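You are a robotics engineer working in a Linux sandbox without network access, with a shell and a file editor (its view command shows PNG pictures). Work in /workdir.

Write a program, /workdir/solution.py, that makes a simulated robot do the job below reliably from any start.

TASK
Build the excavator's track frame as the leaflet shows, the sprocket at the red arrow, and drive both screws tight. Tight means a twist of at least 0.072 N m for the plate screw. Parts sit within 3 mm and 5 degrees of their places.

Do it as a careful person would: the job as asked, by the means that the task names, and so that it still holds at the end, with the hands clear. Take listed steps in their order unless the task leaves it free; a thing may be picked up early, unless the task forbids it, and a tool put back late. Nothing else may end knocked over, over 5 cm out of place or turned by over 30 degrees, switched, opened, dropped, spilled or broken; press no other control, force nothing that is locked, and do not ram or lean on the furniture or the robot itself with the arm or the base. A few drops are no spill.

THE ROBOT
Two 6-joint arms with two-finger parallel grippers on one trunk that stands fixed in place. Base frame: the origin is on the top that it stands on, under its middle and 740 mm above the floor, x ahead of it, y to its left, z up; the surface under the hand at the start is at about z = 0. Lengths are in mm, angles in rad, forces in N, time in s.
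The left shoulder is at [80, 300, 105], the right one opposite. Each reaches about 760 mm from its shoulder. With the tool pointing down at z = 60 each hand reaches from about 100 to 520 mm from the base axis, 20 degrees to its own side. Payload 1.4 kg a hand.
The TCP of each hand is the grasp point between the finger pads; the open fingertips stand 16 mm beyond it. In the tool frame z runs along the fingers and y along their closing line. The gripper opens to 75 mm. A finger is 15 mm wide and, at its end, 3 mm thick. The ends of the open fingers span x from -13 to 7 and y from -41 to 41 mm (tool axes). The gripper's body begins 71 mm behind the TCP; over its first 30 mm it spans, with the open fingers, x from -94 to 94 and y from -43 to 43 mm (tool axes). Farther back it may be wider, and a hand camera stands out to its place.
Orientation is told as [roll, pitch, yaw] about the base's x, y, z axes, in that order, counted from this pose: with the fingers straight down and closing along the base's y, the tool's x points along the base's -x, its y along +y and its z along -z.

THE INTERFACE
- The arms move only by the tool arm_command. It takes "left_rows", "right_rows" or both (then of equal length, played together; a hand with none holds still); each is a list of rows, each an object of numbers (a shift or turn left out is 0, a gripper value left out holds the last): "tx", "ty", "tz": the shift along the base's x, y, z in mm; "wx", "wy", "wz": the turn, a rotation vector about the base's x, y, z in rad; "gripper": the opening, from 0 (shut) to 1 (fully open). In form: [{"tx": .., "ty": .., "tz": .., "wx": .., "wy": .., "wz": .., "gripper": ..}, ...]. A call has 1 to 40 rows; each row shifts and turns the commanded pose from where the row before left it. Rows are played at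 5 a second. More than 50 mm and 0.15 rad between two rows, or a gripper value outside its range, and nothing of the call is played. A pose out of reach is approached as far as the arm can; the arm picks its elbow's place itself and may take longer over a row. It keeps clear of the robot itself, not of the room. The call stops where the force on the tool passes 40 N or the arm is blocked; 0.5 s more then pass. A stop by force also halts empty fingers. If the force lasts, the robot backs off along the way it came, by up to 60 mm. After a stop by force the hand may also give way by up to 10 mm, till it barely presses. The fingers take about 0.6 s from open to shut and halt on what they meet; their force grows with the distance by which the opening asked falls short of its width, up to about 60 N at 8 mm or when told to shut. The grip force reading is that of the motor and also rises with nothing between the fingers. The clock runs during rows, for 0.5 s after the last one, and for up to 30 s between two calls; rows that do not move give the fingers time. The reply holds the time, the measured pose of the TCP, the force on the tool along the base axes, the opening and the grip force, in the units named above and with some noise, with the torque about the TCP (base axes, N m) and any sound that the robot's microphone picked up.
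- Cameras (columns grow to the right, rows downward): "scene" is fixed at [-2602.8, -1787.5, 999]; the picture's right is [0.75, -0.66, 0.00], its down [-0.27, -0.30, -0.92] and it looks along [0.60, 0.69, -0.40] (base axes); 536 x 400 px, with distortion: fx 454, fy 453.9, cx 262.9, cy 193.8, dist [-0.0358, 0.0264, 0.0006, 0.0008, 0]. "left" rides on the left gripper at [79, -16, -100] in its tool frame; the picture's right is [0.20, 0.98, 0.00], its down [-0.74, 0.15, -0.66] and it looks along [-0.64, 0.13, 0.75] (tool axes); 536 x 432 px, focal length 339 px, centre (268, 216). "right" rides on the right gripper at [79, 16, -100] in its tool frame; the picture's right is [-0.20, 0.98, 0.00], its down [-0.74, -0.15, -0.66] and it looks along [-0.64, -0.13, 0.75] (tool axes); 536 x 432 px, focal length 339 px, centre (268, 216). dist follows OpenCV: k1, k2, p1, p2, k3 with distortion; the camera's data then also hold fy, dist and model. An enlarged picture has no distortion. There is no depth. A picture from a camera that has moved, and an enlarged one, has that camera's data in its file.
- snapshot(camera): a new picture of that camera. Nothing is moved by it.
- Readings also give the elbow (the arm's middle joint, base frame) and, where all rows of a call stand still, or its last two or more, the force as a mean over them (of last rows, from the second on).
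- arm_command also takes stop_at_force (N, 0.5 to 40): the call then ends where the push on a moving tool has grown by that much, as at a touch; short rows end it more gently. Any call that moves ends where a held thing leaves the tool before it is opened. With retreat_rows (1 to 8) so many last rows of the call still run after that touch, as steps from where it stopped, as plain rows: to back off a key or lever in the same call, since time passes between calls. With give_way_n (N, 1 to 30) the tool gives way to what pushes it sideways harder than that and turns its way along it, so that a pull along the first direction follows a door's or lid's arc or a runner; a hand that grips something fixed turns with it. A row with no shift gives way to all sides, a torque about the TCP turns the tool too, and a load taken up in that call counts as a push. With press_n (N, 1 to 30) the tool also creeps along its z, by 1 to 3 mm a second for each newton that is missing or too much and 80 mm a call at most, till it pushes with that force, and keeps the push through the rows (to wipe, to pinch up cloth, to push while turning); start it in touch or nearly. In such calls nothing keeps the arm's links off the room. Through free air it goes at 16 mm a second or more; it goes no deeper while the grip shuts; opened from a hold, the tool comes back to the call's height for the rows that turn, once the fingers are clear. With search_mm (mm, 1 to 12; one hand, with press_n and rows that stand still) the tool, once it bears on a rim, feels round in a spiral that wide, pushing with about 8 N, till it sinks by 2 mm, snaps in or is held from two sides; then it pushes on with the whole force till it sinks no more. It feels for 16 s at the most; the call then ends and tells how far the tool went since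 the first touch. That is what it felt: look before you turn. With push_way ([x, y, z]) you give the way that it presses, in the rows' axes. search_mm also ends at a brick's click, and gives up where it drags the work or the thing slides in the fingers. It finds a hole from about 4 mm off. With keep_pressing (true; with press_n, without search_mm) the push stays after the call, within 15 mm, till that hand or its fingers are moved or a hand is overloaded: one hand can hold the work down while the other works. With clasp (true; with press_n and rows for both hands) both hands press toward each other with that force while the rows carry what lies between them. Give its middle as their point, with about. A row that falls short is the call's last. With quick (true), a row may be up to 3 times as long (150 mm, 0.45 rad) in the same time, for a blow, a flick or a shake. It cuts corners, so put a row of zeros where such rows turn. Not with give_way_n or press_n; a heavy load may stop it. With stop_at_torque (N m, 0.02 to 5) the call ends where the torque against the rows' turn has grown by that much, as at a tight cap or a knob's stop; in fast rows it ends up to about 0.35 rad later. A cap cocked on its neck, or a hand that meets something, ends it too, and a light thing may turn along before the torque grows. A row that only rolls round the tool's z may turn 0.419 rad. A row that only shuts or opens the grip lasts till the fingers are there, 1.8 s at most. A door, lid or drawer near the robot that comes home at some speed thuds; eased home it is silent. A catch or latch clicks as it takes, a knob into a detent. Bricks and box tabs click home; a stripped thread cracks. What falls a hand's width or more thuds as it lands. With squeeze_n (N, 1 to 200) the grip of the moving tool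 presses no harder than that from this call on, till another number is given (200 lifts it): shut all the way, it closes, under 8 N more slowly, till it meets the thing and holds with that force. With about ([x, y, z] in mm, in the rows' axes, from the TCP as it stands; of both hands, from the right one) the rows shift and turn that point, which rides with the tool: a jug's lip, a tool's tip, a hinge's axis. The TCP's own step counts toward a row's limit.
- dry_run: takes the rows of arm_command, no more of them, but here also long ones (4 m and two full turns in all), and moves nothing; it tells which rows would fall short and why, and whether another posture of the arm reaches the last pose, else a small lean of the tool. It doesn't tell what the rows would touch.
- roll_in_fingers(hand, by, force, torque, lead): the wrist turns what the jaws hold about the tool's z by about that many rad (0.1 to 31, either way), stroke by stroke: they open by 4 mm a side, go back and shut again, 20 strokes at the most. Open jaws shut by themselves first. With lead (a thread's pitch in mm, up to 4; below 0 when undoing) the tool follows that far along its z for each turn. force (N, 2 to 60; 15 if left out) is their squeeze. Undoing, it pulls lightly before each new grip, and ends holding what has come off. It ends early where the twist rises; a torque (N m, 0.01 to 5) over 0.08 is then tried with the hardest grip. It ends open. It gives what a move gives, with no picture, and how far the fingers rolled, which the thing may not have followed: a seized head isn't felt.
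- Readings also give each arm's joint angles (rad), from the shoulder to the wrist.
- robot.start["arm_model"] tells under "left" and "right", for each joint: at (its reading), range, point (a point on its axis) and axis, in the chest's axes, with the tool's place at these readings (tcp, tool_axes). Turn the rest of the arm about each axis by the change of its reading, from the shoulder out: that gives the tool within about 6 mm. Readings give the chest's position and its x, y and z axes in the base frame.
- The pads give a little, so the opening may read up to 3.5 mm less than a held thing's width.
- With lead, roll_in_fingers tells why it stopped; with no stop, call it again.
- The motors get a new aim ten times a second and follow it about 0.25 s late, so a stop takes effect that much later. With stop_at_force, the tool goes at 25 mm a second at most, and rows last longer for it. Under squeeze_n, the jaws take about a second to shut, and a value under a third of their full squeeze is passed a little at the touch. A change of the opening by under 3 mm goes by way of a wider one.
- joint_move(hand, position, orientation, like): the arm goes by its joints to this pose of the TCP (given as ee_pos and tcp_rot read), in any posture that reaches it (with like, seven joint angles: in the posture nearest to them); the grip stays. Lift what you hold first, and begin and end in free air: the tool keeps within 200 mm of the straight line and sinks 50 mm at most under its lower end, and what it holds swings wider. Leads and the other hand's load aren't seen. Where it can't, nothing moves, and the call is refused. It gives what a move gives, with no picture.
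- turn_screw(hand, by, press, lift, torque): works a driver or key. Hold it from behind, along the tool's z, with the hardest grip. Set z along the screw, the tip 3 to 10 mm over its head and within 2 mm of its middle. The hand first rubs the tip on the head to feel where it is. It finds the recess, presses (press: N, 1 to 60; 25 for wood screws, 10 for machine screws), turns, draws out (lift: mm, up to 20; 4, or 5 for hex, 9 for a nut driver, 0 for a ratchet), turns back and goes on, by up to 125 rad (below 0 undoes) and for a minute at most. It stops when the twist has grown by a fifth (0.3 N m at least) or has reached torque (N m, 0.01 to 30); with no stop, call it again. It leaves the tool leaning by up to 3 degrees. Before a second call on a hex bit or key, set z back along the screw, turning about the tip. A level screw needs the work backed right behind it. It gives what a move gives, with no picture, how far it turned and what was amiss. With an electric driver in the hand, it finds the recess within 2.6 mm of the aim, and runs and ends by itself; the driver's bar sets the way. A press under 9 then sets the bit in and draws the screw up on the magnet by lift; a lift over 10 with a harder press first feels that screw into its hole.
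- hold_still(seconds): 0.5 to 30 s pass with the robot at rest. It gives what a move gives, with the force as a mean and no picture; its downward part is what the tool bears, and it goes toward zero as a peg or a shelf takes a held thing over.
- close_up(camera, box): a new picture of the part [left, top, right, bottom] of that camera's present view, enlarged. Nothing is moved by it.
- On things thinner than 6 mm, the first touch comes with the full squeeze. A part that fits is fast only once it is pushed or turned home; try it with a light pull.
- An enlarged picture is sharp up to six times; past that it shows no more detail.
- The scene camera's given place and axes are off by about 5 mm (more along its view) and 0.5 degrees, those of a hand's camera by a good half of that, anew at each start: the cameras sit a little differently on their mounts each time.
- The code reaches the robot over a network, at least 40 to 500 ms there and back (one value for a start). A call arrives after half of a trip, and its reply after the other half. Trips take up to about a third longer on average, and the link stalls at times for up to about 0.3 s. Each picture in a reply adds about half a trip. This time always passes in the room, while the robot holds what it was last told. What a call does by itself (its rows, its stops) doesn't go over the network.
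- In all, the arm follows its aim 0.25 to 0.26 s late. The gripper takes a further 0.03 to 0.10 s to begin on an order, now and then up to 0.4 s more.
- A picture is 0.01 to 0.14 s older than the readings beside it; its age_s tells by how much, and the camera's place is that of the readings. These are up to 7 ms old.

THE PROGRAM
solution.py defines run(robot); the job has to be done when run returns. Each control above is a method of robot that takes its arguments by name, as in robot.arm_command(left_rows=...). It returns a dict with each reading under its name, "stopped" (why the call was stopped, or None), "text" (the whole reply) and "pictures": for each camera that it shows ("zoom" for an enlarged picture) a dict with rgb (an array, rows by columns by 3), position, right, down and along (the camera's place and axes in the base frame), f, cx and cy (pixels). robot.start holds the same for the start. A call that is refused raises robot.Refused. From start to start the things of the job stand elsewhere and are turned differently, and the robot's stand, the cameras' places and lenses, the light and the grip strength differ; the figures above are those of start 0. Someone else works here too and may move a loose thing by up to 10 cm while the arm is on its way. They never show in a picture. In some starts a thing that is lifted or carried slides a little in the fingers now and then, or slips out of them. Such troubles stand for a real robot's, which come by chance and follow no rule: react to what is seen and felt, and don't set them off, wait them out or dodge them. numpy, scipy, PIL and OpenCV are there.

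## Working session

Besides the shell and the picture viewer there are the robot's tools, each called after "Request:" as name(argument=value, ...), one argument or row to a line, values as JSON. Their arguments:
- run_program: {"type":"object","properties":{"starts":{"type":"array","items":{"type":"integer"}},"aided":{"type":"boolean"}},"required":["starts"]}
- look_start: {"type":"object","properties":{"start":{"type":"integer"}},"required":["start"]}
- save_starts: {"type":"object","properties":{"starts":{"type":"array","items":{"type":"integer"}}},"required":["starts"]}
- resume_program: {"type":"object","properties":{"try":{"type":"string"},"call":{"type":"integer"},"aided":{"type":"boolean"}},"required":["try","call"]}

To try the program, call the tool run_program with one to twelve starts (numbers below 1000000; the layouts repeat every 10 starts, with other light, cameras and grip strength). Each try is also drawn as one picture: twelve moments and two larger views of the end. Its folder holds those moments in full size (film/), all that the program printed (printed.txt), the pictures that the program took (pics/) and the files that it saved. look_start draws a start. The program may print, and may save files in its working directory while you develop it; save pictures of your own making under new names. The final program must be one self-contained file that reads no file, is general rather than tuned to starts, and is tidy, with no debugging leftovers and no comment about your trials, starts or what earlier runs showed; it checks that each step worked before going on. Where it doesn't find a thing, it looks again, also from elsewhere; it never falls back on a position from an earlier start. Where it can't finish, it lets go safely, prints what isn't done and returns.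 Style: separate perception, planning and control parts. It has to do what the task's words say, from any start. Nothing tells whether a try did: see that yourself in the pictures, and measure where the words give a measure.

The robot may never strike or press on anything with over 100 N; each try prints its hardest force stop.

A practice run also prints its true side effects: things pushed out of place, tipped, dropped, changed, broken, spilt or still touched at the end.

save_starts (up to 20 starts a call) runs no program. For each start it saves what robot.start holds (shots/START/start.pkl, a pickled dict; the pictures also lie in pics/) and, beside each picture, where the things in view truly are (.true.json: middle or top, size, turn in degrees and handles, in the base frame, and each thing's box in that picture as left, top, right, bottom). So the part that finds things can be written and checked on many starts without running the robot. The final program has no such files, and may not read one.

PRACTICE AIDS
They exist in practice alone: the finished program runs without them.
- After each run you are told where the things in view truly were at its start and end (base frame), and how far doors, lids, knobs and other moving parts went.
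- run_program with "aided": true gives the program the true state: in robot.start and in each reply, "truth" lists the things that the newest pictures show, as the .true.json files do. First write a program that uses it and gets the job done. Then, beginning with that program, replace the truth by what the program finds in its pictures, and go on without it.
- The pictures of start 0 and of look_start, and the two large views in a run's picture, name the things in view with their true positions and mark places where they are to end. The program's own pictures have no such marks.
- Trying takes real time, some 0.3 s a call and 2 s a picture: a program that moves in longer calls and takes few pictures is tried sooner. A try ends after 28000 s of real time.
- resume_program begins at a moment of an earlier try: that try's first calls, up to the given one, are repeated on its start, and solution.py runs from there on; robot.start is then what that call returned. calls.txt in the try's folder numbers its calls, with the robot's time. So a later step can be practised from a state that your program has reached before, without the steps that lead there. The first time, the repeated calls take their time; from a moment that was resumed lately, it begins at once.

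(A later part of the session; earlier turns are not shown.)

Request:
run_program(
  starts=[15,19,10,11,16,18],
  aided=true,
)

```text
start 15: the program ran to its end; ended at 2402 s after 2870 calls; force stops 1, the hardest at 46 N; side effects: none; picture: runs/038_start15/film.png
truly, at the start (base frame, mm): track frame middle [35.0, -124.0, 18.0], turned 175.0 degrees; side plate middle [265.0, -63.0, 16.0], turned -93.0 degrees; plate screw middle [348.0, -279.0, 8.0], turned 124.0 degrees; plate screw middle [355.0, -380.0, 8.0], turned 179.0 degrees; track frame leaflet middle [499.0, -153.0, 133.0], turned -96.0 degrees; screw block middle [280.0, -295.0, 10.0], turned -90.0 degrees; box of shims middle [558.0, 247.0, 25.0], turned -88.0 degrees; box of track bolts middle [550.0, 383.0, 29.0], turned -89.0 degrees; electric cross screwdriver middle [207.0, -445.0, 159.0], turned -65.0 degrees; tool block middle [225.0, -482.0, 35.0], turned -65.0 degrees; cross screwdriver middle [243.0, -520.0, 101.0], turned -65.0 degrees
truly, at the end (base frame, mm): track frame middle [35.0, -124.0, 18.0], turned 175.0 degrees; axle bush middle [-87.0, -111.0, 17.0], turned -144.0 degrees; axle bush middle [156.0, -133.0, 17.0], turned -66.0 degrees; idler wheel middle [-87.0, -111.0, 18.0], turned -106.0 degrees; carrier roller middle [179.0, -49.0, 12.0], turned -147.0 degrees; carrier roller middle [197.0, -101.0, 12.0], turned -174.0 degrees; side plate middle [265.0, -63.0, 16.0], turned -93.0 degrees; plate screw middle [348.0, -279.0, 8.0], turned 124.0 degrees; electric cross screwdriver middle [207.0, -445.0, 159.0], turned -65.0 degrees; cross screwdriver middle [243.0, -520.0, 101.0], turned -65.0 degrees; tool block middle [225.0, -482.0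, 35.0], turned -65.0 degrees; screw block middle [280.0, -295.0, 10.0], turned -90.0 degrees; box of track bolts middle [550.0, 383.0, 29.0], turned -89.0 degrees
truly, parts that move: way bar (green end pushed in: it drives in; red: o slides from -5 (shut) to 5 (open) mm: 5 at the start, 5 to 5 on the way, 5 at the end; electric cross screwdriver shaft turns from 0 (shut) to 360 (open) degrees: -0 at the start, -0 to -0 on the way, -0 at the end
24][625]    identify none at [298. -32.  10.]
[626]    identify none at [295. -82.  10.]
[627][628][629]    identify none at [535. 221.  10.]
[630]    identify none at [-208.  -39.   10.]
[631]    identify none at [430.  59.  10.]
[632]    identify none at [516. 275.  10.]
[633][634]    identify none at [ 172. -455.   10.]
[635][636]    identify none at [ 140. -721.   10.]
[637][638]    identify none at [ 248. -469.   10.]
[639]    identify none at [ 230. -422.   10.]
[640]    identify none at [ 219. -392.   10.]
[641]    identify none at [ 275. -503.   10.]
[642][643]    identify none at [ 418. -321.   10.]
[644]    identify none at [ 278. -293.   10.]
[645]    identify none at [ 480. -346.   10.]
[646]    identify none at [ 263. -332.   10.]
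[647]    identify none at [ 389. -280.   10.]
[648]    identify none at [ 259. -254.   10.]
[649]    identify none at [ 296. -253.   10.]
[650][651]    identify none at [ 280. -283.   10.]
[652]    identify none at [ 295. -320.   10.]
[653]    identify none at [ 259. -257.   10.]
[654][655]    identify none at [457.  36.  10.]
[656]    identify none at [429. -29.  10.]
[657]    identify none at [516.  79.  10.]
[658]    identify none at [ 183. -117.   10.]
[659][660]    identify none at [-218.   63.   10.]
[661]    identify none at [ 219. -395.   10.]
[662]    identify none at [ 278. -286.   10.]
[663]    identify none at [ 382. -323.   10.]
[664]    identify none at [411. -32.  10.]
[665]    identify none at [-205.  105.   10.]
[666]    identify none at [ 265. -335.   10.]
[667][668]    identify none at [639. 114.  10.]
[669]    identify none at [ 175. -106.   10.]
[670][671]    identify none at [ 173. -103.   10.]
[672]    identify none at [292.  47.  10.]
[673][674]    identify plate screw [409.6 -60.4   2.4] lean 79.5 yaw -4.6
[675]    identify none at [291.  49.  10.]
[676][677][678]    identify none at [167. 495.  10.]
[679][680]    identify none at [ 280. -269.   10.]
[681]    identify none at [429.  27.  10.]
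[682]    identify none at [ 177. -107.   10.]
[683]    identify none at [292.  47.  10.]
[684][685][686][687]    identify none at [363. 509.  10.]
[688]    identify none at [317. 497.  10.]
[689][690]Setback in fitting part 8 (track roller): no track roller is to be seen
UNDONE ['fitting part 8 (track roller)', 'fitting part 9 (carrier roller)', 'fitting part 10 (carrier roller)', 'laying the side plate on', 'setting screw 1', 'setting screw 2', 'driving screw 1', 'driving screw 2'] sim 2401.9 real 2895

start 19: the program ran to its end; ended at 1787 s after 2980 calls; force stops 0; side effects: none; picture: runs/038_start19/film.png
truly, at the start (base frame, mm): track frame middle [272.0, -118.0, 18.0], turned 125.0 degrees; drive sprocket middle [117.0, 23.0, 10.0], turned 7.0 degrees; idler wheel middle [240.0, -368.0, 10.0], turned 5.0 degrees; track roller middle [381.0, -311.0, 12.0], turned 87.0 degrees; track roller middle [313.0, -408.0, 12.0], turned -117.0 degrees; carrier roller middle [526.0, -351.0, 12.0], turned -80.0 degrees; side plate middle [371.0, 8.0, 16.0], turned -47.0 degrees; plate screw middle [539.0, -103.0, 8.0], turned 75.0 degrees; box of shims middle [326.0, 393.0, 25.0], turned -43.0 degrees; screw block middle [513.0, -187.0, 10.0], turned -45.0 degrees; way bar (green end pushed in: it drives in; red: o middle [645.0, -298.0, 108.0], slid to 5.0 (shut -5.0, open 5.0); electric cross screwdriver middle [646.0, -293.0, 159.0], turned -15.0 degrees; box of track bolts middle [225.0, 483.0, 29.0], turned -44.0 degrees; electric cross screwdriver shaft middle [646.0, -293.0, 55.0], turned to -0.0 degrees (shut 0.0, open 360.0); tool block middle [687.0, -303.0, 35.0], turned -15.0 degrees; track frame leaflet middle [524.0,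 92.0, 133.0], turned -43.0 degrees
truly, at the end (base frame, mm): track frame middle [272.0, -118.0, 18.0], turned 125.0 degrees; drive sprocket middle [343.0, -217.0, 18.0], turned -42.0 degrees; idler wheel middle [203.0, -16.0, 18.0], turned 122.0 degrees; track roller middle [276.0, -87.0, 17.0], turned -148.0 degrees; track roller middle [328.0, -162.0, 17.0], turned -169.0 degrees; track roller middle [302.0, -124.0, 17.0], turned 2.0 degrees; carrier roller middle [526.0, -351.0, 12.0], turned -80.0 degrees; side plate middle [371.0, 8.0, 16.0], turned -47.0 degrees; box of track bolts middle [225.0, 483.0, 29.0], turned -44.0 degrees
truly, parts that move: way bar (green end pushed in: it drives in; red: o slides from -5 (shut) to 5 (open) mm: 5 at the start, 5 to 5 on the way, 5 at the end; electric cross screwdriver shaft turns from 0 (shut) to 360 (open) degrees: -0 at the start, -0 to -0 on the way, -0 at the end
y none at [ 505. -181.   10.]
[418]    identify none at [ 538. -218.   10.]
[419][420]    identify none at [214.  14.  10.]
[421]    identify none at [311. 105.  10.]
[422]    identify none at [423.  -2.  10.]
[423][424]    identify none at [312. 105.  10.]
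[425]    identify none at [420.   1.  10.]
[426]    identify none at [355.  71.  10.]
[427][428][429][430]    identify none at [ 509. -184.   10.]
[431]    identify none at [212.  14.  10.]
[432]    identify none at [311. 105.  10.]
[433][434]    identify none at [439. 312.  10.]
[435][436]    identify none at [321. 100.  10.]
[437]    identify none at [422.  -2.  10.]
[438]    identify plate screw [356.8  82.2   2.3] lean 79.5 yaw -137.4
[439]    identify plate screw [360.9  77.7   2.3] lean 79.4 yaw -137.3
[440]    identify none at [301. 117.  10.]
[441][442]    identify none at [276. 410.  10.]
[443]    identify none at [309. 450.  10.]
[444][445]    identify none at [259. 450.  10.]
[446]    identify none at [286. 474.  10.]
[447]    identify none at [240. 421.  10.]
[448][449]    identify none at [171. 501.  10.]
[450][451]    identify none at [ -92. -280.   10.]
[452]    identify none at [-127. -237.   10.]
[453]    identify none at [-151. -208.   10.]
[454]    identify none at [286.  62.  10.]
[455][456][457]    identify none at [ 506. -182.   10.]
[458]    identify none at [ 538. -214.   10.]
[459]    identify none at [379. 129.  10.]
[460][461]    identify none at [ 506. -182.   10.]
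[462]    identify none at [ 535. -213.   10.]
[463][464]    identify none at [ 514. -191.   10.]
[465]    identify none at [ 494. -155.   10.]
[466]    identify none at [ 469. -180.   10.]
[467]    identify none at [ 521. -233.   10.]
[468][469][470]    identify none at [356. -24.  10.]
[471]    identify none at [222.   9.  10.]
[472][473]    identify none at [ 712. -304.   10.]
[474]    identify none at [ 503. -178.   10.]
[475]    identify none at [ 533. -211.   10.]
[476]    identify none at [ 638. -246.   10.]
[477]    identify none at [ 647. -327.   10.]
[478][479]    identify none at [600. -83.  10.]
[480]    identify none at [ 539. -206.   10.]
[481][482][483]    identify none at [ 437. -809.   10.]
[484]Setback in fitting part 8 (track roller): no track roller is to be seen
UNDONE ['fitting part 8 (track roller)', 'fitting part 9 (carrier roller)', 'fitting part 10 (carrier roller)', 'laying the side plate on', 'setting screw 1', 'setting screw 2', 'driving screw 1', 'driving screw 2'] sim 1787.3 real 2680

start 10: the program ran to its end; ended at 6120 s after 4178 calls; force stops 0; side effects: none; picture: runs/038_start10/film.png
truly, at the start (base frame, mm): track frame middle [248.0, -177.0, 18.0], turned -95.0 degrees; idler wheel middle [312.0, -535.0, 10.0], turned -172.0 degrees; side plate middle [435.0, -186.0, 16.0], turned -93.0 degrees; plate screw middle [510.0, -309.0, 8.0], turned 112.0 degrees; plate screw middle [495.0, -361.0, 8.0], turned 136.0 degrees; screw block middle [430.0, -395.0, 10.0], turned -90.0 degrees; plate rest middle [435.0, -186.0, 7.0], turned -93.0 degrees; track frame leaflet middle [638.0, -263.0, 133.0], turned -92.0 degrees; electric cross screwdriver middle [470.0, -529.0, 159.0], turned -93.0 degrees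; tool block middle [468.0, -571.0, 35.0], turned -93.0 degrees; box of track bolts middle [700.0, 283.0, 29.0], turned -89.0 degrees; cross screwdriver middle [466.0, -612.0, 101.0], turned -93.0 degrees; box of shims middle [708.0, 147.0, 25.0], turned -88.0 degrees
truly, at the end (base frame, mm): track frame middle [248.0, -177.0, 18.0], turned -95.0 degrees; drive sprocket middle [257.0, -56.0, 18.0], turned 26.0 degrees; idler wheel middle [235.0, -299.0, 18.0], turned 167.0 degrees; track roller middle [221.0, -244.0, 17.0], turned -168.0 degrees; track roller middle [225.0, -198.0, 17.0], turned -45.0 degrees; track roller middle [233.0, -107.0, 17.0], turned 35.0 degrees; track roller middle [229.0, -153.0, 17.0], turned 161.0 degrees; side plate middle [248.0, -178.0, 31.0], turned -95.0 degrees; plate screw middle [261.0, -148.0, 34.0], turned -90.0 degrees; plate screw middle [255.0, -214.0, 34.0], turned 63.0 degrees; electric cross screwdriver middle [470.0, -529.0, 159.0], turned -93.0 degrees; way bar (green end pushed in: it drives in; red: o middle [465.0, -529.0, 108.0], slid to 5.0 (shut -5.0, open 5.0); cross screwdriver middle [466.0, -612.0, 101.0], turned -93.0 degrees; electric cross screwdriver shaft middle [470.0, -529.0, 55.0], turned to -0.0 degrees (shut 0.0, open 360.0); screw block middle [430.0, -395.0, 10.0], turned -90.0 degrees; tool block middle [468.0, -571.0, 35.0], turned -93.0 degrees
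truly, parts that move: way bar (green end pushed in: it drives in; red: o slides from -5 (shut) to 5 (open) mm: 5 at the start, 5 to 5 on the way, 5 at the end; electric cross screwdriver shaft turns from 0 (shut) to 360 (open) degrees: -0 at the start, -0 to -0 on the way, -0 at the end
entify none at [ 578. -704.   10.]
[1086]    identify none at [ 431. -178.   10.]
[1087]    identify none at [ 428. -225.   10.]
[1088]    identify none at [ 426. -433.   10.]
[1089]    identify none at [ 539. -225.   10.]
[1090]    identify none at [ 542. -155.   10.]
[1091][1092][1093]    identify none at [ 426. -385.   10.]
[1094]    identify none at [ -72. -748.   10.]
[1095]    identify none at [ 426. -425.   10.]
[1096]    identify none at [ -62. -703.   10.]
[1097]    identify none at [ 454. -413.   10.]
[1098][1099]    identify none at [588. -54.  10.]
[1100][1101]    identify none at [ 434. -178.   10.]
[1102]    identify none at [ 431. -231.   10.]
[1103]    identify none at [ 448. -131.   10.]
[1104]    identify none at [ 541. -301.   10.]
[1105][1106]    identify none at [ 430. -404.   10.]
[1107]    identify none at [ 430. -361.   10.]
[1108][1109]    identify none at [ 430. -382.   10.]
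[1110]    identify none at [ 536. -700.   10.]
[1111]    identify none at [ 430. -425.   10.]
[1112]    identify none at [ 482. -693.   10.]
[1113][1114]    identify none at [ 659. -558.   10.]
[1115]    identify none at [ 560. -529.   10.]
[1116]    identify none at [ 639. -457.   10.]
[1117]    identify none at [ 367. -819.   10.]
[1118][1119][1120]    identify none at [ 426. -217.   10.]
[1121]    identify none at [ 431. -167.   10.]
[1122]    identify none at [ 446. -126.   10.]
[1123][1124]    identify none at [ 408. -152.   10.]
[1125][1126]    identify none at [589. 407.  10.]
[1127]    identify none at [-60. 162.  10.]
[1128]    identify none at [539. 400.  10.]
[1129]    identify none at [657. 313.  10.]
[1130]    identify none at [492. 391.  10.]
[1131]    identify none at [275. -29.  10.]
[1132][1133]    identify none at [675. 315.  10.]
[1134]    identify none at [659. 268.  10.]
[1135]    identify none at [270. -26.  10.]
[1136][1137]    identify none at [325. 408.  10.]
[1138]    identify none at [288. 398.  10.]
[1139][1140]    identify none at [171. 399.  10.]
[1141][1142]    identify none at [ 428. -211.   10.]
[1143]    identify none at [698. 248.  10.]
[1144]    identify none at [ 437. -151.   10.]
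[1145]    identify none at [273. -29.  10.]
[1146][1147][1148]    identify none at [693. -60.  10.]
[1149][1150]    identify none at [267. 410.  10.]
[1151]    identify none at [668. 189.  10.]
[1152][1153]Setback in setting screw 2: no plate screw is to be seen
UNDONE ['setting screw 2', 'driving screw 1', 'driving screw 2'] sim 6119.5 real 6302

start 11: the program ran to its end; ended at 1449 s after 1370 calls; force stops 0; side effects: none; picture: runs/038_start11/film.png
truly, at the start (base frame, mm): track frame middle [286.0, -166.0, 18.0], turned -48.0 degrees; idler wheel middle [367.0, -391.0, 10.0], turned 122.0 degrees; track roller middle [502.0, -364.0, 12.0], turned -162.0 degrees; side plate middle [393.0, -31.0, 16.0], turned -55.0 degrees; plate screw middle [545.0, -101.0, 8.0], turned -57.0 degrees; plate screw middle [465.0, -228.0, 8.0], turned 77.0 degrees; box of shims middle [326.0, 393.0, 25.0], turned -43.0 degrees; screw block middle [513.0, -187.0, 10.0], turned -45.0 degrees; box of track bolts middle [225.0, 483.0, 29.0], turned -44.0 degrees; way bar (green end pushed in: it drives in; red: o middle [637.0, -254.0, 108.0], slid to 5.0 (shut -5.0, open 5.0); electric cross screwdriver middle [640.0, -250.0, 159.0], turned -28.0 degrees; electric cross screwdriver shaft middle [640.0, -249.0, 55.0], turned to -0.0 degrees (shut 0.0, open 360.0); tool block middle [677.0, -268.0, 35.0], turned -28.0 degrees; cross screwdriver middle [714.0, -287.0, 101.0], turned -28.0 degrees; track frame leaflet middle [571.0, 96.0, 133.0], turned -44.0 degrees
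truly, at the end (base frame, mm): idler wheel middle [367.0, -258.0, 18.0], turned 69.0 degrees; side plate middle [287.0, -165.0, 31.0], turned -48.0 degrees; plate screw middle [318.0, -185.0, 33.0], turned -102.0 degrees; box of track bolts middle [225.0, 483.0, 29.0], turned -44.0 degrees; box of shims middle [326.0, 393.0, 25.0], turned -43.0 degrees
truly, parts that move: way bar (green end pushed in: it drives in; red: o slides from -5 (shut) to 5 (open) mm: 5 at the start, 5 to 5 on the way, 5 at the end; electric cross screwdriver shaft turns from 0 (shut) to 360 (open) degrees: -0 at the start, -0 to -0 on the way, -0 at the end
 22 merit 14+9 tilt 0.45 put q [ 0.42 -0.18  2.31  0.56  1.59  0.02] gap 6 at [ 311. -189.   52.]
[188]    fit_lying plate screw [ 545.2 -101.3   -1.5] lean 0.1 yaw 0.1 share 0.83 n 114
[189]    fit_lying plate screw [ 545.2 -101.3   -1.9] lean 0.2 yaw 0.1 share 0.81 n 112
    lower left -2.2 miss [1.3 1.1 2.2] F -0.4
    grip opening 8.0
[190]    fit_held plate screw moved [-1.1 -0.3 -0.8] lean 0.3 share 0.88 n 63
[191]    fit_lying side plate [ 285.1 -167.1   29.3] lean 1.6 yaw -48.3 share 0.96 n 231
[192]    fit_held plate screw moved [ 0.1  0.  -0. ] lean 0.2 share 0.90 n 65
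[193]    fit_lying side plate [ 285.1 -167.2   28.5] lean 1.4 yaw -48.3 share 0.96 n 200
[194]    fit_held plate screw moved [-0.7 -0.1  1.1] lean 0.1 share 0.86 n 63
[195]    fit_lying side plate [ 284.8 -166.2   29.3] lean 1.5 yaw -48.2 share 0.95 n 199
[196]    fit_held plate screw moved [-0.3 -0.1  0.7] lean 1.8 share 0.89 n 65
[197]    fit_lying side plate [ 285.3 -166.9   29.2] lean 1.6 yaw -48.3 share 0.93 n 198
    lower left 3.6 miss [-1.1  0.  -4. ] F 10.5
[198]    fit_held plate screw moved [-0.1  0.   0.3] lean 0.2 share 0.75 n 38
[199][200]    fit_lying side plate [ 285.3 -166.6   29.3] lean 1.7 yaw -48.2 share 0.93 n 213
    fit_on_pin plate screw off [ 0.  -0.3  5. ] lean 1.6 share 0.63 n 70
== 14 driving screw 1 call 1311 sim 1345.8 real 1536
    plan_stroke 3.30
[201]    fit_lying side plate [ 286.  -165.    29.9] lean 1.6 yaw -48.0 share 0.95 n 114
[202][203]    fit_lying side plate [ 286.3 -165.7   29.2] lean 1.5 yaw -48.1 share 0.94 n 133
    fit_on_pin plate screw off [-0.3 -0.   3.9] lean 2.5 share 0.82 n 89
    twirl stop False twist 0.09 opening 7.8
[204][205]    fit_lying side plate [ 285.9 -165.4   29.4] lean 1.4 yaw -48.0 share 0.93 n 128
    fit_on_pin plate screw off [-0.1  0.   3.7] lean 2.4 share 0.80 n 86
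    twirl stop False twist 0.03 opening 7.8
== 15 driving screw 2 call 1340 sim 1395.1 real 1609
    plan_stroke 3.30
[206]    fit_lying side plate [ 286.1 -166.1   29.1] lean 1.6 yaw -48.1 share 0.97 n 142
[207][208]    fit_lying side plate [ 286.2 -166.    29.3] lean 1.6 yaw -48.2 share 0.92 n 149
    fit_on_pin plate screw off [0.3 0.1 4.8] lean 0.9 share 0.45 n 49
    twirl stop False twist 0.05 opening 7.8
[209][210]    fit_lying side plate [ 285.7 -165.3   29.5] lean 1.8 yaw -47.9 share 0.90 n 139
    fit_on_pin plate screw off [-0.   0.1  3.2] lean 2.2 share 0.72 n 77
    twirl stop False twist 0.05 opening 7.8
UNDONE [] sim 1448.7 real 1680

start 16: the program ran to its end; ended at 1834 s after 1793 calls; force stops 0; side effects: none; picture: runs/038_start16/film.png
truly, at the start (base frame, mm): track frame middle [218.0, -154.0, 18.0], turned 162.0 degrees; axle bush middle [442.0, 271.0, 12.0], turned 84.0 degrees; idler wheel middle [404.0, -470.0, 10.0], turned -37.0 degrees; side plate middle [409.0, -37.0, 16.0], turned -93.0 degrees; plate screw middle [430.0, -268.0, 20.0], turned -98.0 degrees; screw block middle [428.0, -288.0, 10.0], turned -98.0 degrees; way bar (green end pushed in: it drives in; red: o middle [549.0, -359.0, 108.0], slid to 5.0 (shut -5.0, open 5.0); electric cross screwdriver middle [553.0, -360.0, 159.0], turned -108.0 degrees; electric cross screwdriver shaft middle [554.0, -360.0, 55.0], turned to -0.0 degrees (shut 0.0, open 360.0); cross screwdriver middle [529.0, -440.0, 101.0], turned -108.0 degrees; tool block middle [541.0, -400.0, 35.0], turned -108.0 degrees; box of shims middle [708.0, 297.0, 25.0], turned -88.0 degrees; box of track bolts middle [700.0, 433.0, 29.0], turned -89.0 degrees; track frame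 leaflet middle [662.0, -30.0, 133.0], turned -88.0 degrees
truly, at the end (base frame, mm): track frame middle [217.0, -155.0, 18.0], turned 162.0 degrees; axle bush middle [334.0, -190.0, 17.0], turned 30.0 degrees; drive sprocket middle [334.0, -190.0, 18.0], turned -21.0 degrees; idler wheel middle [102.0, -116.0, 18.0], turned -161.0 degrees; track roller middle [201.0, -128.0, 17.0], turned 1.0 degrees; track roller middle [157.0, -114.0, 17.0], turned 47.0 degrees; track roller middle [289.0, -156.0, 17.0], turned 107.0 degrees; track roller middle [245.0, -142.0, 17.0], turned 24.0 degrees; carrier roller middle [144.0, -154.0, 17.0], turned 152.0 degrees; carrier roller middle [277.0, -196.0, 17.0], turned 131.0 degrees; side plate middle [435.0, -37.0, 11.0], turned -89.0 degrees; plate screw middle [430.0, -268.0, 20.0], turned -98.0 degrees; plate screw middle [477.0, -241.0, 8.0], turned 90.0 degrees; cross screwdriver middle [529.0, -440.0, 101.0], turned -108.0 degrees; electric cross screwdriver middle [553.0, -360.0, 159.0], turned -108.0 degrees; screw block middle [428.0, -288.0, 10.0], turned -98.0 degrees
truly, parts that move: way bar (green end pushed in: it drives in; red: o slides from -5 (shut) to 5 (open) mm: 5 at the start, 5 to 5 on the way, 5 at the end; electric cross screwdriver shaft turns from 0 (shut) to 360 (open) degrees: -0 at the start, -0 to -0 on the way, -0 at the end
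 lower left 0.3 miss [-0.1  0.2 -0.3] F 8.6
[293]    fit_on_pin carrier roller off [-0.6 -0.6  0.1] lean 0.1 share 0.84 n 135
== 11 laying the side plate on call 1596 sim 1606.2 real 1735
    plan_plate_hold [ 0.  0. 14.] 0
[294]    fit_lying side plate [416.2 -41.4  14.2] lean 0.9 yaw -95.8 share 0.30 n 75
Setback in laying the side plate on: the side plate isn't where it was
[295]    find_again [ 216.9 -154.3    0. ] lean 0.0 yaw 162.4
[296]    find_again [434.1 -37.3   8.5] lean 19.1 yaw -88.9
    plan_plate_hold [ 5.  0. 15.] 17
[297]    fit_lying side plate [433.8 -36.4   9.4] lean 19.1 yaw -88.8 share 0.97 n 176
[298]    fit_lying side plate [433.4 -35.6   8.6] lean 19.1 yaw -88.7 share 0.95 n 165
    lower left 5.0 miss [ 0.4 -0.5 -5.9] F 4.6
Setback in laying the side plate on: something is in the way at the side plate
[299]    find_again [ 217.1 -153.6    0. ] lean 0.0 yaw 162.6
[300]    find_again [433.5 -36.7   8.5] lean 19.2 yaw -88.9
    plan_plate_hold [ 5.  0. 15.] 17
[301]    fit_lying side plate [433.4 -36.1   8.8] lean 19.1 yaw -88.7 share 0.96 n 175
[302]    fit_lying side plate [433.  -35.5   8.7] lean 19.1 yaw -88.7 share 0.97 n 170
    lower left 5.1 miss [ 0.6 -0.8 -6.3] F 2.1
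Setback in laying the side plate on: something is in the way at the side plate
[303]    find_again [ 216.9 -153.8    0. ] lean 0.0 yaw 162.6
[304]    find_again [433.4 -36.5   8.9] lean 19.2 yaw -88.9
    plan_plate_hold [ 5.  0. 15.] 17
[305]    fit_lying side plate [433.6 -36.6   8.6] lean 19.1 yaw -88.7 share 0.95 n 174
[306]    fit_lying side plate [433.7 -36.6   8.5] lean 19.1 yaw -88.8 share 0.97 n 171
    lower left 6.0 miss [-1.  -0.6 -6.9] F 0.8
Setback in laying the side plate on: something is in the way at the side plate
[307]    find_again [ 217.1 -153.8    0. ] lean 0.0 yaw 162.6
[308][309][310][311]Setback in laying the side plate on: the side plate isn't to be seen
[312]    find_again [ 217.3 -153.8    0. ] lean 0.0 yaw 162.5
[313]    find_again [433.7 -37.    8.6] lean 19.2 yaw -89.0
    plan_plate_hold [ 5.  0. 15.] 17
[314]    fit_lying side plate [433.3 -36.1   8.9] lean 19.1 yaw -88.7 share 0.94 n 171
[315]    fit_lying side plate [433.  -35.5   8.6] lean 19.2 yaw -88.6 share 0.97 n 167
    lower left 5.2 miss [ 0.6 -0.5 -6.3] F 3.5
Setback in laying the side plate on: something is in the way at the side plate
UNDONE ['laying the side plate on', 'setting screw 1', 'setting screw 2', 'driving screw 1', 'driving screw 2'] sim 1833.5 real 1925

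start 18: the program ran to its end; ended at 1670 s after 1475 calls; force stops 0; side effects: none; picture: runs/038_start18/film.png
truly, at the start (base frame, mm): track frame middle [327.0, -184.0, 18.0], turned 134.0 degrees; idler wheel middle [224.0, -236.0, 10.0], turned -29.0 degrees; track roller middle [577.0, -385.0, 12.0], turned -164.0 degrees; track roller middle [522.0, -367.0, 12.0], turned 62.0 degrees; side plate middle [338.0, -10.0, 16.0], turned -45.0 degrees; plate screw middle [395.0, -164.0, 8.0], turned 152.0 degrees; plate screw middle [472.0, -248.0, 8.0], turned 40.0 degrees; box of shims middle [326.0, 393.0, 25.0], turned -43.0 degrees; screw block middle [513.0, -187.0, 10.0], turned -45.0 degrees; box of track bolts middle [225.0, 483.0, 29.0], turned -44.0 degrees; way bar (green end pushed in: it drives in; red: o middle [649.0, -253.0, 108.0], slid to 5.0 (shut -5.0, open 5.0); electric cross screwdriver middle [652.0, -250.0, 159.0], turned -46.0 degrees; electric cross screwdriver shaft middle [653.0, -249.0, 55.0], turned to -0.0 degrees (shut 0.0, open 360.0); tool block middle [682.0, -279.0, 35.0], turned -46.0 degrees; cross screwdriver middle [711.0, -309.0, 101.0], turned -46.0 degrees; track frame leaflet middle [510.0, 48.0, 133.0], turned -51.0 degrees
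truly, at the end (base frame, mm): track frame middle [327.0, -184.0, 18.0], turned 134.0 degrees; drive sprocket middle [412.0, -270.0, 18.0], turned 110.0 degrees; carrier roller middle [263.0, -148.0, 17.0], turned -51.0 degrees; side plate middle [327.0, -184.0, 31.0], turned 134.0 degrees; plate screw middle [295.0, -165.0, 33.0], turned 62.0 degrees; box of track bolts middle [225.0, 483.0, 29.0], turned -44.0 degrees; box of shims middle [326.0, 393.0, 25.0], turned -43.0 degrees
truly, parts that move: way bar (green end pushed in: it drives in; red: o slides from -5 (shut) to 5 (open) mm: 5 at the start, 5 to 5 on the way, 5 at the end; electric cross screwdriver shaft turns from 0 (shut) to 360 (open) degrees: -0 at the start, -0 to -0 on the way, -0 at the end
204.   10.]
[207]    identify plate screw [297.9 -59.9  -0.5] lean 0.0 yaw 0.0
    route direct 18 right [298. -60.   7.] lies False pick q [ 0.79  0.5   1.6   1.06  1.58 -0.05] gap 24 merit 21+17 tilt 0.00 put q [ 0.53  0.22  1.87  1.07  1.58 -0.05] gap 6 at [ 294. -166.   53.]
[208]    fit_lying plate screw [298.  -59.4  -1.7] lean 0.1 yaw -0.0 share 0.86 n 114
[209]    fit_lying plate screw [298.6 -59.3  -1.6] lean 0.2 yaw -0.0 share 0.71 n 95
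    lower left -0.4 miss [0.  0.  0.4] F 2.4
    grip opening 7.9
[210]    fit_held plate screw moved [-0.4 -0.1 -1.3] lean 0.8 share 0.69 n 52
[211]    fit_lying side plate [ 326.6 -184.2   29. ] lean 1.8 yaw 134.2 share 0.94 n 323
[212]    fit_held plate screw moved [ 0.1  0.  -0.1] lean 0.2 share 0.71 n 51
[213]    fit_lying side plate [ 326.8 -184.8   28.8] lean 1.8 yaw 134.1 share 0.91 n 297
[214]    fit_held plate screw moved [-0.3 -0.1  0.4] lean 0.3 share 0.74 n 53
[215]    fit_lying side plate [ 327.4 -185.6   29.1] lean 1.8 yaw 134.1 share 0.92 n 287
    lower left 0.3 miss [-0.2 -0.  -0.3] F 11.1
[216]    fit_held plate screw moved [ 1.5  0.2 -1. ] lean 2.4 share 0.82 n 46
[217][218]    fit_lying side plate [ 326.  -183.5   29. ] lean 1.8 yaw 134.2 share 0.88 n 283
    fit_on_pin plate screw off [-0.  -0.2  4.8] lean 2.6 share 0.80 n 86
== 14 driving screw 1 call 1403 sim 1551.0 real 1721
    plan_stroke 3.30
[219]    fit_lying side plate [ 327.3 -185.2   29.2] lean 1.8 yaw 134.0 share 0.88 n 157
[220][221]    fit_lying side plate [ 327.3 -185.5   29.1] lean 1.8 yaw 133.9 share 0.87 n 169
    fit_on_pin plate screw off [0.4 0.1 3.6] lean 2.7 share 0.78 n 83
    twirl stop False twist 0.02 opening 7.9
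[222][223]    fit_lying side plate [ 326.7 -183.7   29.3] lean 1.7 yaw 134.2 share 0.88 n 169
    fit_on_pin plate screw off [0.3 0.1 3.6] lean 2.3 share 0.80 n 86
    twirl stop False twist 0.05 opening 7.9
== 15 driving screw 2 call 1440 sim 1609.9 real 1818
    plan_stroke 3.30
[224]    fit_lying side plate [ 326.5 -184.3   29.2] lean 1.6 yaw 133.9 share 0.92 n 102
[225][226]    fit_lying side plate [ 327.1 -184.8   28.8] lean 1.2 yaw 133.9 share 0.82 n 114
    fit_on_pin plate screw off [0.  0.1 4.2] lean 2.6 share 0.81 n 88
    twirl stop False twist 0.07 opening 7.9
[227][228]    fit_lying side plate [ 326.9 -183.7   29.2] lean 1.3 yaw 133.9 share 0.87 n 123
    fit_on_pin plate screw off [0.2 0.2 3.4] lean 2.6 share 0.78 n 84
    twirl stop False twist 0.02 opening 7.9
UNDONE [] sim 1670.3 real 1896
```

```bash
cd /workdir; for s in 15 19; do echo "#### $s"; grep -E "Setback|UNDONE|prepare|route|^==|INJ|  ! " runs/038_start$s/printed.txt | sed 's/\[[0-9]*\]//g' | cut -c1-250 | awk '/^== [1-7] /{next} {print}' | head -44; done
```

```text
#### 15
== 0 finding the frame and the parts call 0 sim 0.0 real 0
  prepare right
  prepare left
    route direct 17 right [ 68. 131.  11.] lies False pick q [1.34 0.62 1.45 1.12 1.39 1.66] gap 30 merit 17+17 tilt 0.15 put q [ 0.99  0.13  2.12  1.1   1.55 -0.03] gap 10 at [ 157. -130.   30.]
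    route RELAY 7 left [-65.  57.  11.] lies False pick q [ 2.25 -0.36  2.64  0.24  2.02  0.55] gap 15 merit 10+10 tilt 0.75 put q [ 1.04 -0.28  2.64  0.04  1.53 -0.05] gap 22 at [199.  46.  21.]
    route direct 17 right [209.  38.  11.] lies False pick q [ 1.11  0.62  1.42  1.16  1.55 -0.01] gap 15 merit 21+16 tilt 0.00 put q [ 2.36 -0.03  2.24  0.98  1.55 -1.14] gap 7 at [ -88. -110.   30.]
    route direct 21 right [131.  26.  10.] lies False pick q [ 1.31  0.47  1.64  1.1   1.54 -0.01] gap 23 merit 21+21 tilt 0.00 put q [ 0.99 -0.03  2.22  1.01  1.55 -0.03] gap 19 at [ 156. -131.   38.]
  ! right 550.0 stopped in row 1 (right hand): the force on the tool passed its limit at 46 N (the readings are from after the stop); the commanded pose is now the measured one ['stopped in row 1 (right hand): the force on the tool passed its limit a
Setback in fitting part 3 (drive sprocket): the right arm stopped: stopped in row 1 (right hand): the force on the tool passed its limit at 46 N (the readings are from after the stop); the commanded pose is now the measured one
    route direct 10 right [ 157. -280.    9.] lies False pick q [0.04 0.17 2.3  1.2  1.51 0.12] gap 8 merit 10+12 tilt 0.45 put q [ 2.61  0.26  2.1   1.12  1.91 -0.84] gap 11 at [ -95. -112.   26.]
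    route direct 16 right [316. 130.  11.] lies False pick q [1.   0.86 0.98 1.05 1.54 0.  ] gap 69 merit 17+15 tilt 0.30 put q [ 1.21 -0.27  2.43  0.93  1.27 -1.13] gap 15 at [ 107. -112.   30.]
    route direct 13 right [188. 206.  11.] lies False pick q [1.11 0.89 1.03 1.18 1.26 1.93] gap 57 merit 14+12 tilt 0.30 put q [ 1.05 -0.02  2.34  1.05  1.28  1.05] gap 8 at [  62. -104.   30.]
    route direct 12 right [  98. -453.   11.] lies False pick q [-1.47 -0.24  2.44  1.18  1.14 -1.97] gap 17 merit 11+13 tilt 0.45 put q [ 1.82 -0.48  2.59  0.71  1.78  0.54] gap 12 at [  11. -107.   29.]
== 8 fitting part 8 (track roller) call 976 sim 867.3 real 1063
    route none
Setback in fitting part 8 (track roller): no track roller is to be seen
    route none
Setback in fitting part 8 (track roller): no track roller is to be seen
    route none
Setback in fitting part 8 (track roller): no track roller is to be seen
    route none
Setback in fitting part 8 (track roller): no track roller is to be seen
    route none
Setback in fitting part 8 (track roller): no track roller is to be seen
    route none
Setback in fitting part 8 (track roller): no track roller is to be seen
UNDONE ['fitting part 8 (track roller)', 'fitting part 9 (carrier roller)', 'fitting part 10 (carrier roller)', 'laying the side plate on', 'setting screw 1', 'setting screw 2', 'driving screw 1', 'driving screw 2'] sim 2401.9 real 2895
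#### 19
== 0 finding the frame and the parts call 0 sim 0.0 real 0
  prepare right
    route direct 20 right [275.   9.  11.] lies False pick q [ 0.97  0.65  1.36  1.14  1.59 -0.01] gap 20 merit 21+19 tilt 0.00 put q [ 0.3   0.34  1.81  1.01  1.6  -0.  ] gap 11 at [ 343. -218.   30.]
    route direct 20 right [ 139. -159.   11.] lies False pick q [ 1.   -0.15  2.38  0.93  1.59  0.19] gap 17 merit 21+19 tilt 0.00 put q [ 1.1   0.41  1.7   1.04  1.59 -0.01] gap 12 at [204. -18.  30.]
    route direct 21 right [117.  23.  10.] lies False pick q [1.37 0.44 1.65 1.05 1.59 0.21] gap 22 merit 21+21 tilt 0.00 put q [ 0.3   0.33  1.79  1.04  1.6  -0.  ] gap 19 at [ 343. -217.   38.]
Setback in fitting part 3 (drive sprocket): the drive sprocket isn't down on its seat
    route direct 20 right [ 343. -217.   19.] lies False pick q [0.23 0.31 1.82 1.03 1.6  0.45] gap 20 merit 20+20 tilt 0.00 put q [0.23 0.31 1.83 1.02 1.6  0.45] gap 19 at [ 343. -218.   38.]
    route direct 20 right [ 238. -369.   10.] lies False pick q [-0.34 -0.02  2.29  0.9   1.6   0.01] gap 48 merit 21+20 tilt 0.00 put q [ 1.2   0.37  1.77  1.01  1.59 -0.71] gap 16 at [203. -17.  28.]
Setback in fitting part 4 (idler wheel): the idler wheel isn't where it was seen
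    route direct 20 right [ 260. -431.    9.] lies False pick q [-0.47  0.13  2.13  0.9   1.6  -0.43] gap 16 merit 20+20 tilt 0.00 put q [ 1.2   0.37  1.77  1.01  1.59 -0.71] gap 16 at [204. -17.  28.]
    route direct 20 right [ 380. -312.   11.] lies False pick q [-0.02  0.43  1.7   1.02  1.6   0.  ] gap 48 merit 21+20 tilt 0.00 put q [ 0.62  0.25  1.92  0.98  1.6  -1.17] gap 16 at [ 329. -164.   31.]
    route direct 20 right [ 312. -409.   11.] lies False pick q [-0.38  0.27  1.93  0.96  1.6   0.01] gap 80 merit 21+20 tilt 0.00 put q [ 0.76  0.28  1.89  0.99  1.6  -0.93] gap 15 at [ 302. -125.   31.]
    route direct 16 right [220. 160.  11.] lies False pick q [1.1  0.77 1.17 1.14 1.45 1.95] gap 37 merit 16+17 tilt 0.15 put q [ 0.79  0.51  1.59  1.2   1.59 -0.01] gap 12 at [277. -86.  31.]
== 8 fitting part 8 (track roller) call 738 sim 626.3 real 773
  prepare left
    route none
    route none
Setback in fitting part 8 (track roller): no track roller is to be seen
    route RELAY -15 right [ 58. 174.  11.] lies False pick q [ 1.52  0.38  1.92  0.12  1.37 -0.25] gap 6 merit -30+10 tilt 0.75 put q [1.13 0.09 2.29 0.04 1.82 0.25] gap 18 at [244.  28.  22.]
  ! right 992.7 None ["right hand out of reach, approached as far as the arm can: row 3 (row 3: the arm would meet the robot's body; short by 11.0 mm and 0.0 rad)"]
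Setback in fitting part 8 (track roller): the right arm is held back
    route none
Setback in fitting part 8 (track roller): no track roller is to be seen
    route none
Setback in fitting part 8 (track roller): no track roller is to be seen
    route RELAY -18 left [ 58. 175.  11.] lies False pick q [1.42 0.18 2.24 1.21 1.52 0.05] gap 1 merit -37+13 tilt 0.45 put q [0.87 0.31 2.04 1.03 1.15 1.06] gap 16 at [139.  38.  24.]
  ! left 1542.7 None ["left hand out of reach, approached as far as the arm can: row 2 (row 2: the arm would meet the robot's body; short by 4.0 mm and 0.0 rad)"]
Setback in fitting part 8 (track roller): the left arm is held back
    route none
Setback in fitting part 8 (track roller): no track roller is to be seen
UNDONE ['fitting part 8 (track roller)', 'fitting part 9 (carrier roller)', 'fitting part 10 (carrier roller)', 'laying the side plate on', 'setting screw 1', 'setting screw 2', 'driving screw 1', 'driving screw 2'] sim 1787.3 real 2680
```

```bash
cd /workdir; for s in 10 11 16 18; do echo "#### $s"; grep -E "Setback|prepare|RELAY|lies True|route none|INJ|identify [a-m]|identify [p-z].*lean [0-9][0-9]" runs/038_start$s/printed.txt | sed 's/\[[0-9]*\]//g' | grep -v -E "lean 0\.|held thing left" | cut -c1-130 | uniq | head -34; done
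```

```text
#### 10
  prepare right
Setback in fitting part 1 (axle bush): the axle bush isn't where it was seen
  INJECTED DROP rise axle bush [ 338. -204.   64.]
  INJECTED DROP rise track roller [ 310. -374.   63.]
  INJECTED DROP rise carrier roller [ 298. -439.   63.]
    identify carrier roller [ 306.1 -446.5    8. ] lean 90.1 yaw 138.3
    route RELAY 6 right [ 315. -454.    8.] lies True pick q [-0.55  0.36  1.82  0.99  1.57  0.08] gap 13 merit 8+19 tilt 0.00 put
    identify carrier roller [ 347.8 -144.4    8.2] lean 90.0 yaw -78.5
    route RELAY 14 right [ 346. -133.    8.] lies True pick q [ 0.63  0.39  1.77  1.    1.54 -1.16] gap 35 merit 20+19 tilt 0.00 p
    identify carrier roller [ 336.8 -472.8    7.6] lean 90.1 yaw -140.0
    route RELAY 14 right [ 346. -466.    8.] lies True pick q [-0.64  0.27  1.95  0.96  1.57  1.77] gap 23 merit 19+20 tilt 0.00 p
    identify carrier roller [ 341.7 -140.6    7.8] lean 90.0 yaw 66.3
    route RELAY 14 right [ 347. -130.    8.] lies True pick q [ 0.59  0.47  1.66  1.04  1.54 -0.6 ] gap 36 merit 20+19 tilt 0.00 p
    identify carrier roller [ 336.2 -473.     7.6] lean 90.2 yaw -139.9
    route RELAY 14 right [ 345. -466.    8.] lies True pick q [-0.64  0.26  1.95  0.96  1.57  1.77] gap 23 merit 19+20 tilt 0.00 p
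    identify carrier roller [ 342.5 -142.6    7.9] lean 90.0 yaw 66.6
    route RELAY 14 right [ 347. -132.    8.] lies True pick q [ 0.58  0.47  1.66  1.04  1.54 -0.61] gap 36 merit 20+19 tilt 0.00 p
Setback in fitting part 10 (carrier roller): no carrier roller can be brought to its place
    identify carrier roller [ 335.1 -473.5    7.6] lean 90.2 yaw -139.8
    route RELAY 5 right [ 344. -466.    8.] lies True pick q [-0.65  0.26  1.95  0.96  1.57  1.77] gap 23 merit 7+20 tilt 0.00 put
    identify carrier roller [ 342.7 -141.5    7.8] lean 90.0 yaw 66.0
    route RELAY 6 right [ 348. -131.    8.] lies True pick q [ 0.58  0.47  1.66  1.04  1.54 -0.6 ] gap 35 merit 20+8 tilt 0.00 put
    identify carrier roller [ 345.  -477.1    7.7] lean 90.1 yaw -100.1
    route RELAY 8 right [ 347. -466.    8.] lies True pick q [-0.09  0.38  2.06  0.78  2.16 -1.55] gap 16 merit 11+10 tilt 0.60 pu
  INJECTED DROP rise plate screw [ 494. -363.   64.]
Setback in setting screw 2: the screw doesn't stand in its hole
  prepare left
Setback in setting screw 2: no plate screw is to be seen
    identify plate screw [ 413.5 -123.2    2.3] lean 79.6 yaw -3.5
    route none
Setback in setting screw 2: no plate screw is to be seen
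    identify plate screw [ 413.  -126.5    2.3] lean 79.5 yaw -3.3
    route none
Setback in setting screw 2: no plate screw is to be seen
#### 11
  prepare right
  INJECTED DROP rise axle bush [250.  -7.  64.]
  INJECTED DROP rise idler wheel [ 367. -392.   68.]
  INJECTED DROP rise track roller [ 185. -202.   64.]
    identify plate screw [ 474.5 -140.3    2.2] lean 79.7 yaw -61.3
  INJECTED DROP rise side plate [393. -32.  75.]
  INJECTED DROP rise plate screw [ 546. -102.   63.]
    route RELAY 2 right [ 478. -147.    4.] lies True pick q [ 0.45  0.71  1.28  1.14  1.59 -1.61] gap 1 merit 3+21 tilt 0.00 put 
Setback in setting screw 2: the plate screw isn't where it was seen
    identify carrier roller [403.5 -69.9   7.8] lean 89.9 yaw -57.0
#### 16
  prepare right
    identify plate screw [ 409.9 -338.     2.1] lean 79.6 yaw 82.1
  INJECTED DROP rise axle bush [233. 129.  65.]
Setback in fitting part 1 (axle bush): the axle bush isn't where it was seen
  prepare left
  INJECTED DROP rise drive sprocket [187. -18.  59.]
  INJECTED DROP rise track roller [331. 240.  66.]
    identify plate screw [573.2 185.    2.4] lean 79.8 yaw -103.9
  INJECTED DROP rise carrier roller [483.  18.  65.]
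    identify carrier roller [470.4  17.7   8.3] lean 89.9 yaw 159.7
    route RELAY 8 left [459.  21.   8.] lies True pick q [0.65 0.51 1.66 0.38 1.74 0.26] gap 12 merit 11+10 tilt 0.60 put q [0.73 
Setback in fitting part 10 (carrier roller): the carrier roller isn't where it was seen
    identify carrier roller [471.7  19.7   8.2] lean 89.9 yaw 160.2
    route RELAY 8 right [461.  23.   8.] lies True pick q [0.79 0.77 1.2  0.82 2.07 1.02] gap 16 merit 11+10 tilt 0.60 put q [0.68
Setback in fitting part 10 (carrier roller): the carrier roller isn't where it was seen
    identify carrier roller [470.6  18.2   8.3] lean 89.9 yaw 159.8
    route RELAY 6 left [460.  22.   8.] lies True pick q [0.68 0.41 1.93 0.02 1.82 0.23] gap 9 merit 7+13 tilt 0.80 put q [0.79 0.
Setback in fitting part 10 (carrier roller): the carrier roller isn't where it was seen
    identify carrier roller [471.8  19.4   8.3] lean 89.9 yaw 160.3
    route RELAY 2 right [461.  23.   8.] lies True pick q [ 0.93  0.73  1.47  0.68  2.11 -1.95] gap 4 merit 1+10 tilt 0.60 put q [
Setback in fitting part 10 (carrier roller): the carrier roller isn't where it was seen
    identify carrier roller [448.8  24.7   7.9] lean 90.2 yaw 159.6
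    route RELAY -15 right [460.  21.   8.] lies True pick q [ 0.85  0.77  1.26  0.95  1.82 -1.99] gap 5 merit -18+16 tilt 0.30 put
    identify carrier roller [195.8  -3.5   7.9] lean 90.1 yaw 132.1
    route RELAY 6 right [203. -12.   8.] lies True pick q [ 0.87  0.16  2.13  0.69  0.84 -1.37] gap 12 merit 8+11 tilt 0.70 put q 
Setback in laying the side plate on: the side plate isn't where it was
Setback in laying the side plate on: something is in the way at the side plate
Setback in laying the side plate on: the side plate isn't to be seen
Setback in laying the side plate on: something is in the way at the side plate
#### 18
  prepare right
    identify plate screw [ 589.5 -234.1    2.4] lean 79.6 yaw -1.6
  INJECTED DROP rise axle bush [ 173. -322.   68.]
    identify plate screw [ 590.8 -235.2    2.3] lean 79.7 yaw -45.0
  INJECTED DROP rise track roller [245. 217.  61.]
  INJECTED DROP rise carrier roller [ 315. -462.   62.]
  INJECTED DROP rise side plate [339.  -8.  74.]
  INJECTED DROP rise plate screw [ 473. -251.   68.]
    identify plate screw [ 471.4 -254.4    2.4] lean 79.7 yaw -108.8
    identify track roller [ 512.2 -212.    11.8] lean 90.0 yaw 135.5
    route RELAY 5 right [ 469. -262.    4.] lies True pick q [-0.05  0.48  1.69  0.81  1.01 -1.3 ] gap 7 merit 7+8 tilt 0.60 put q
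```

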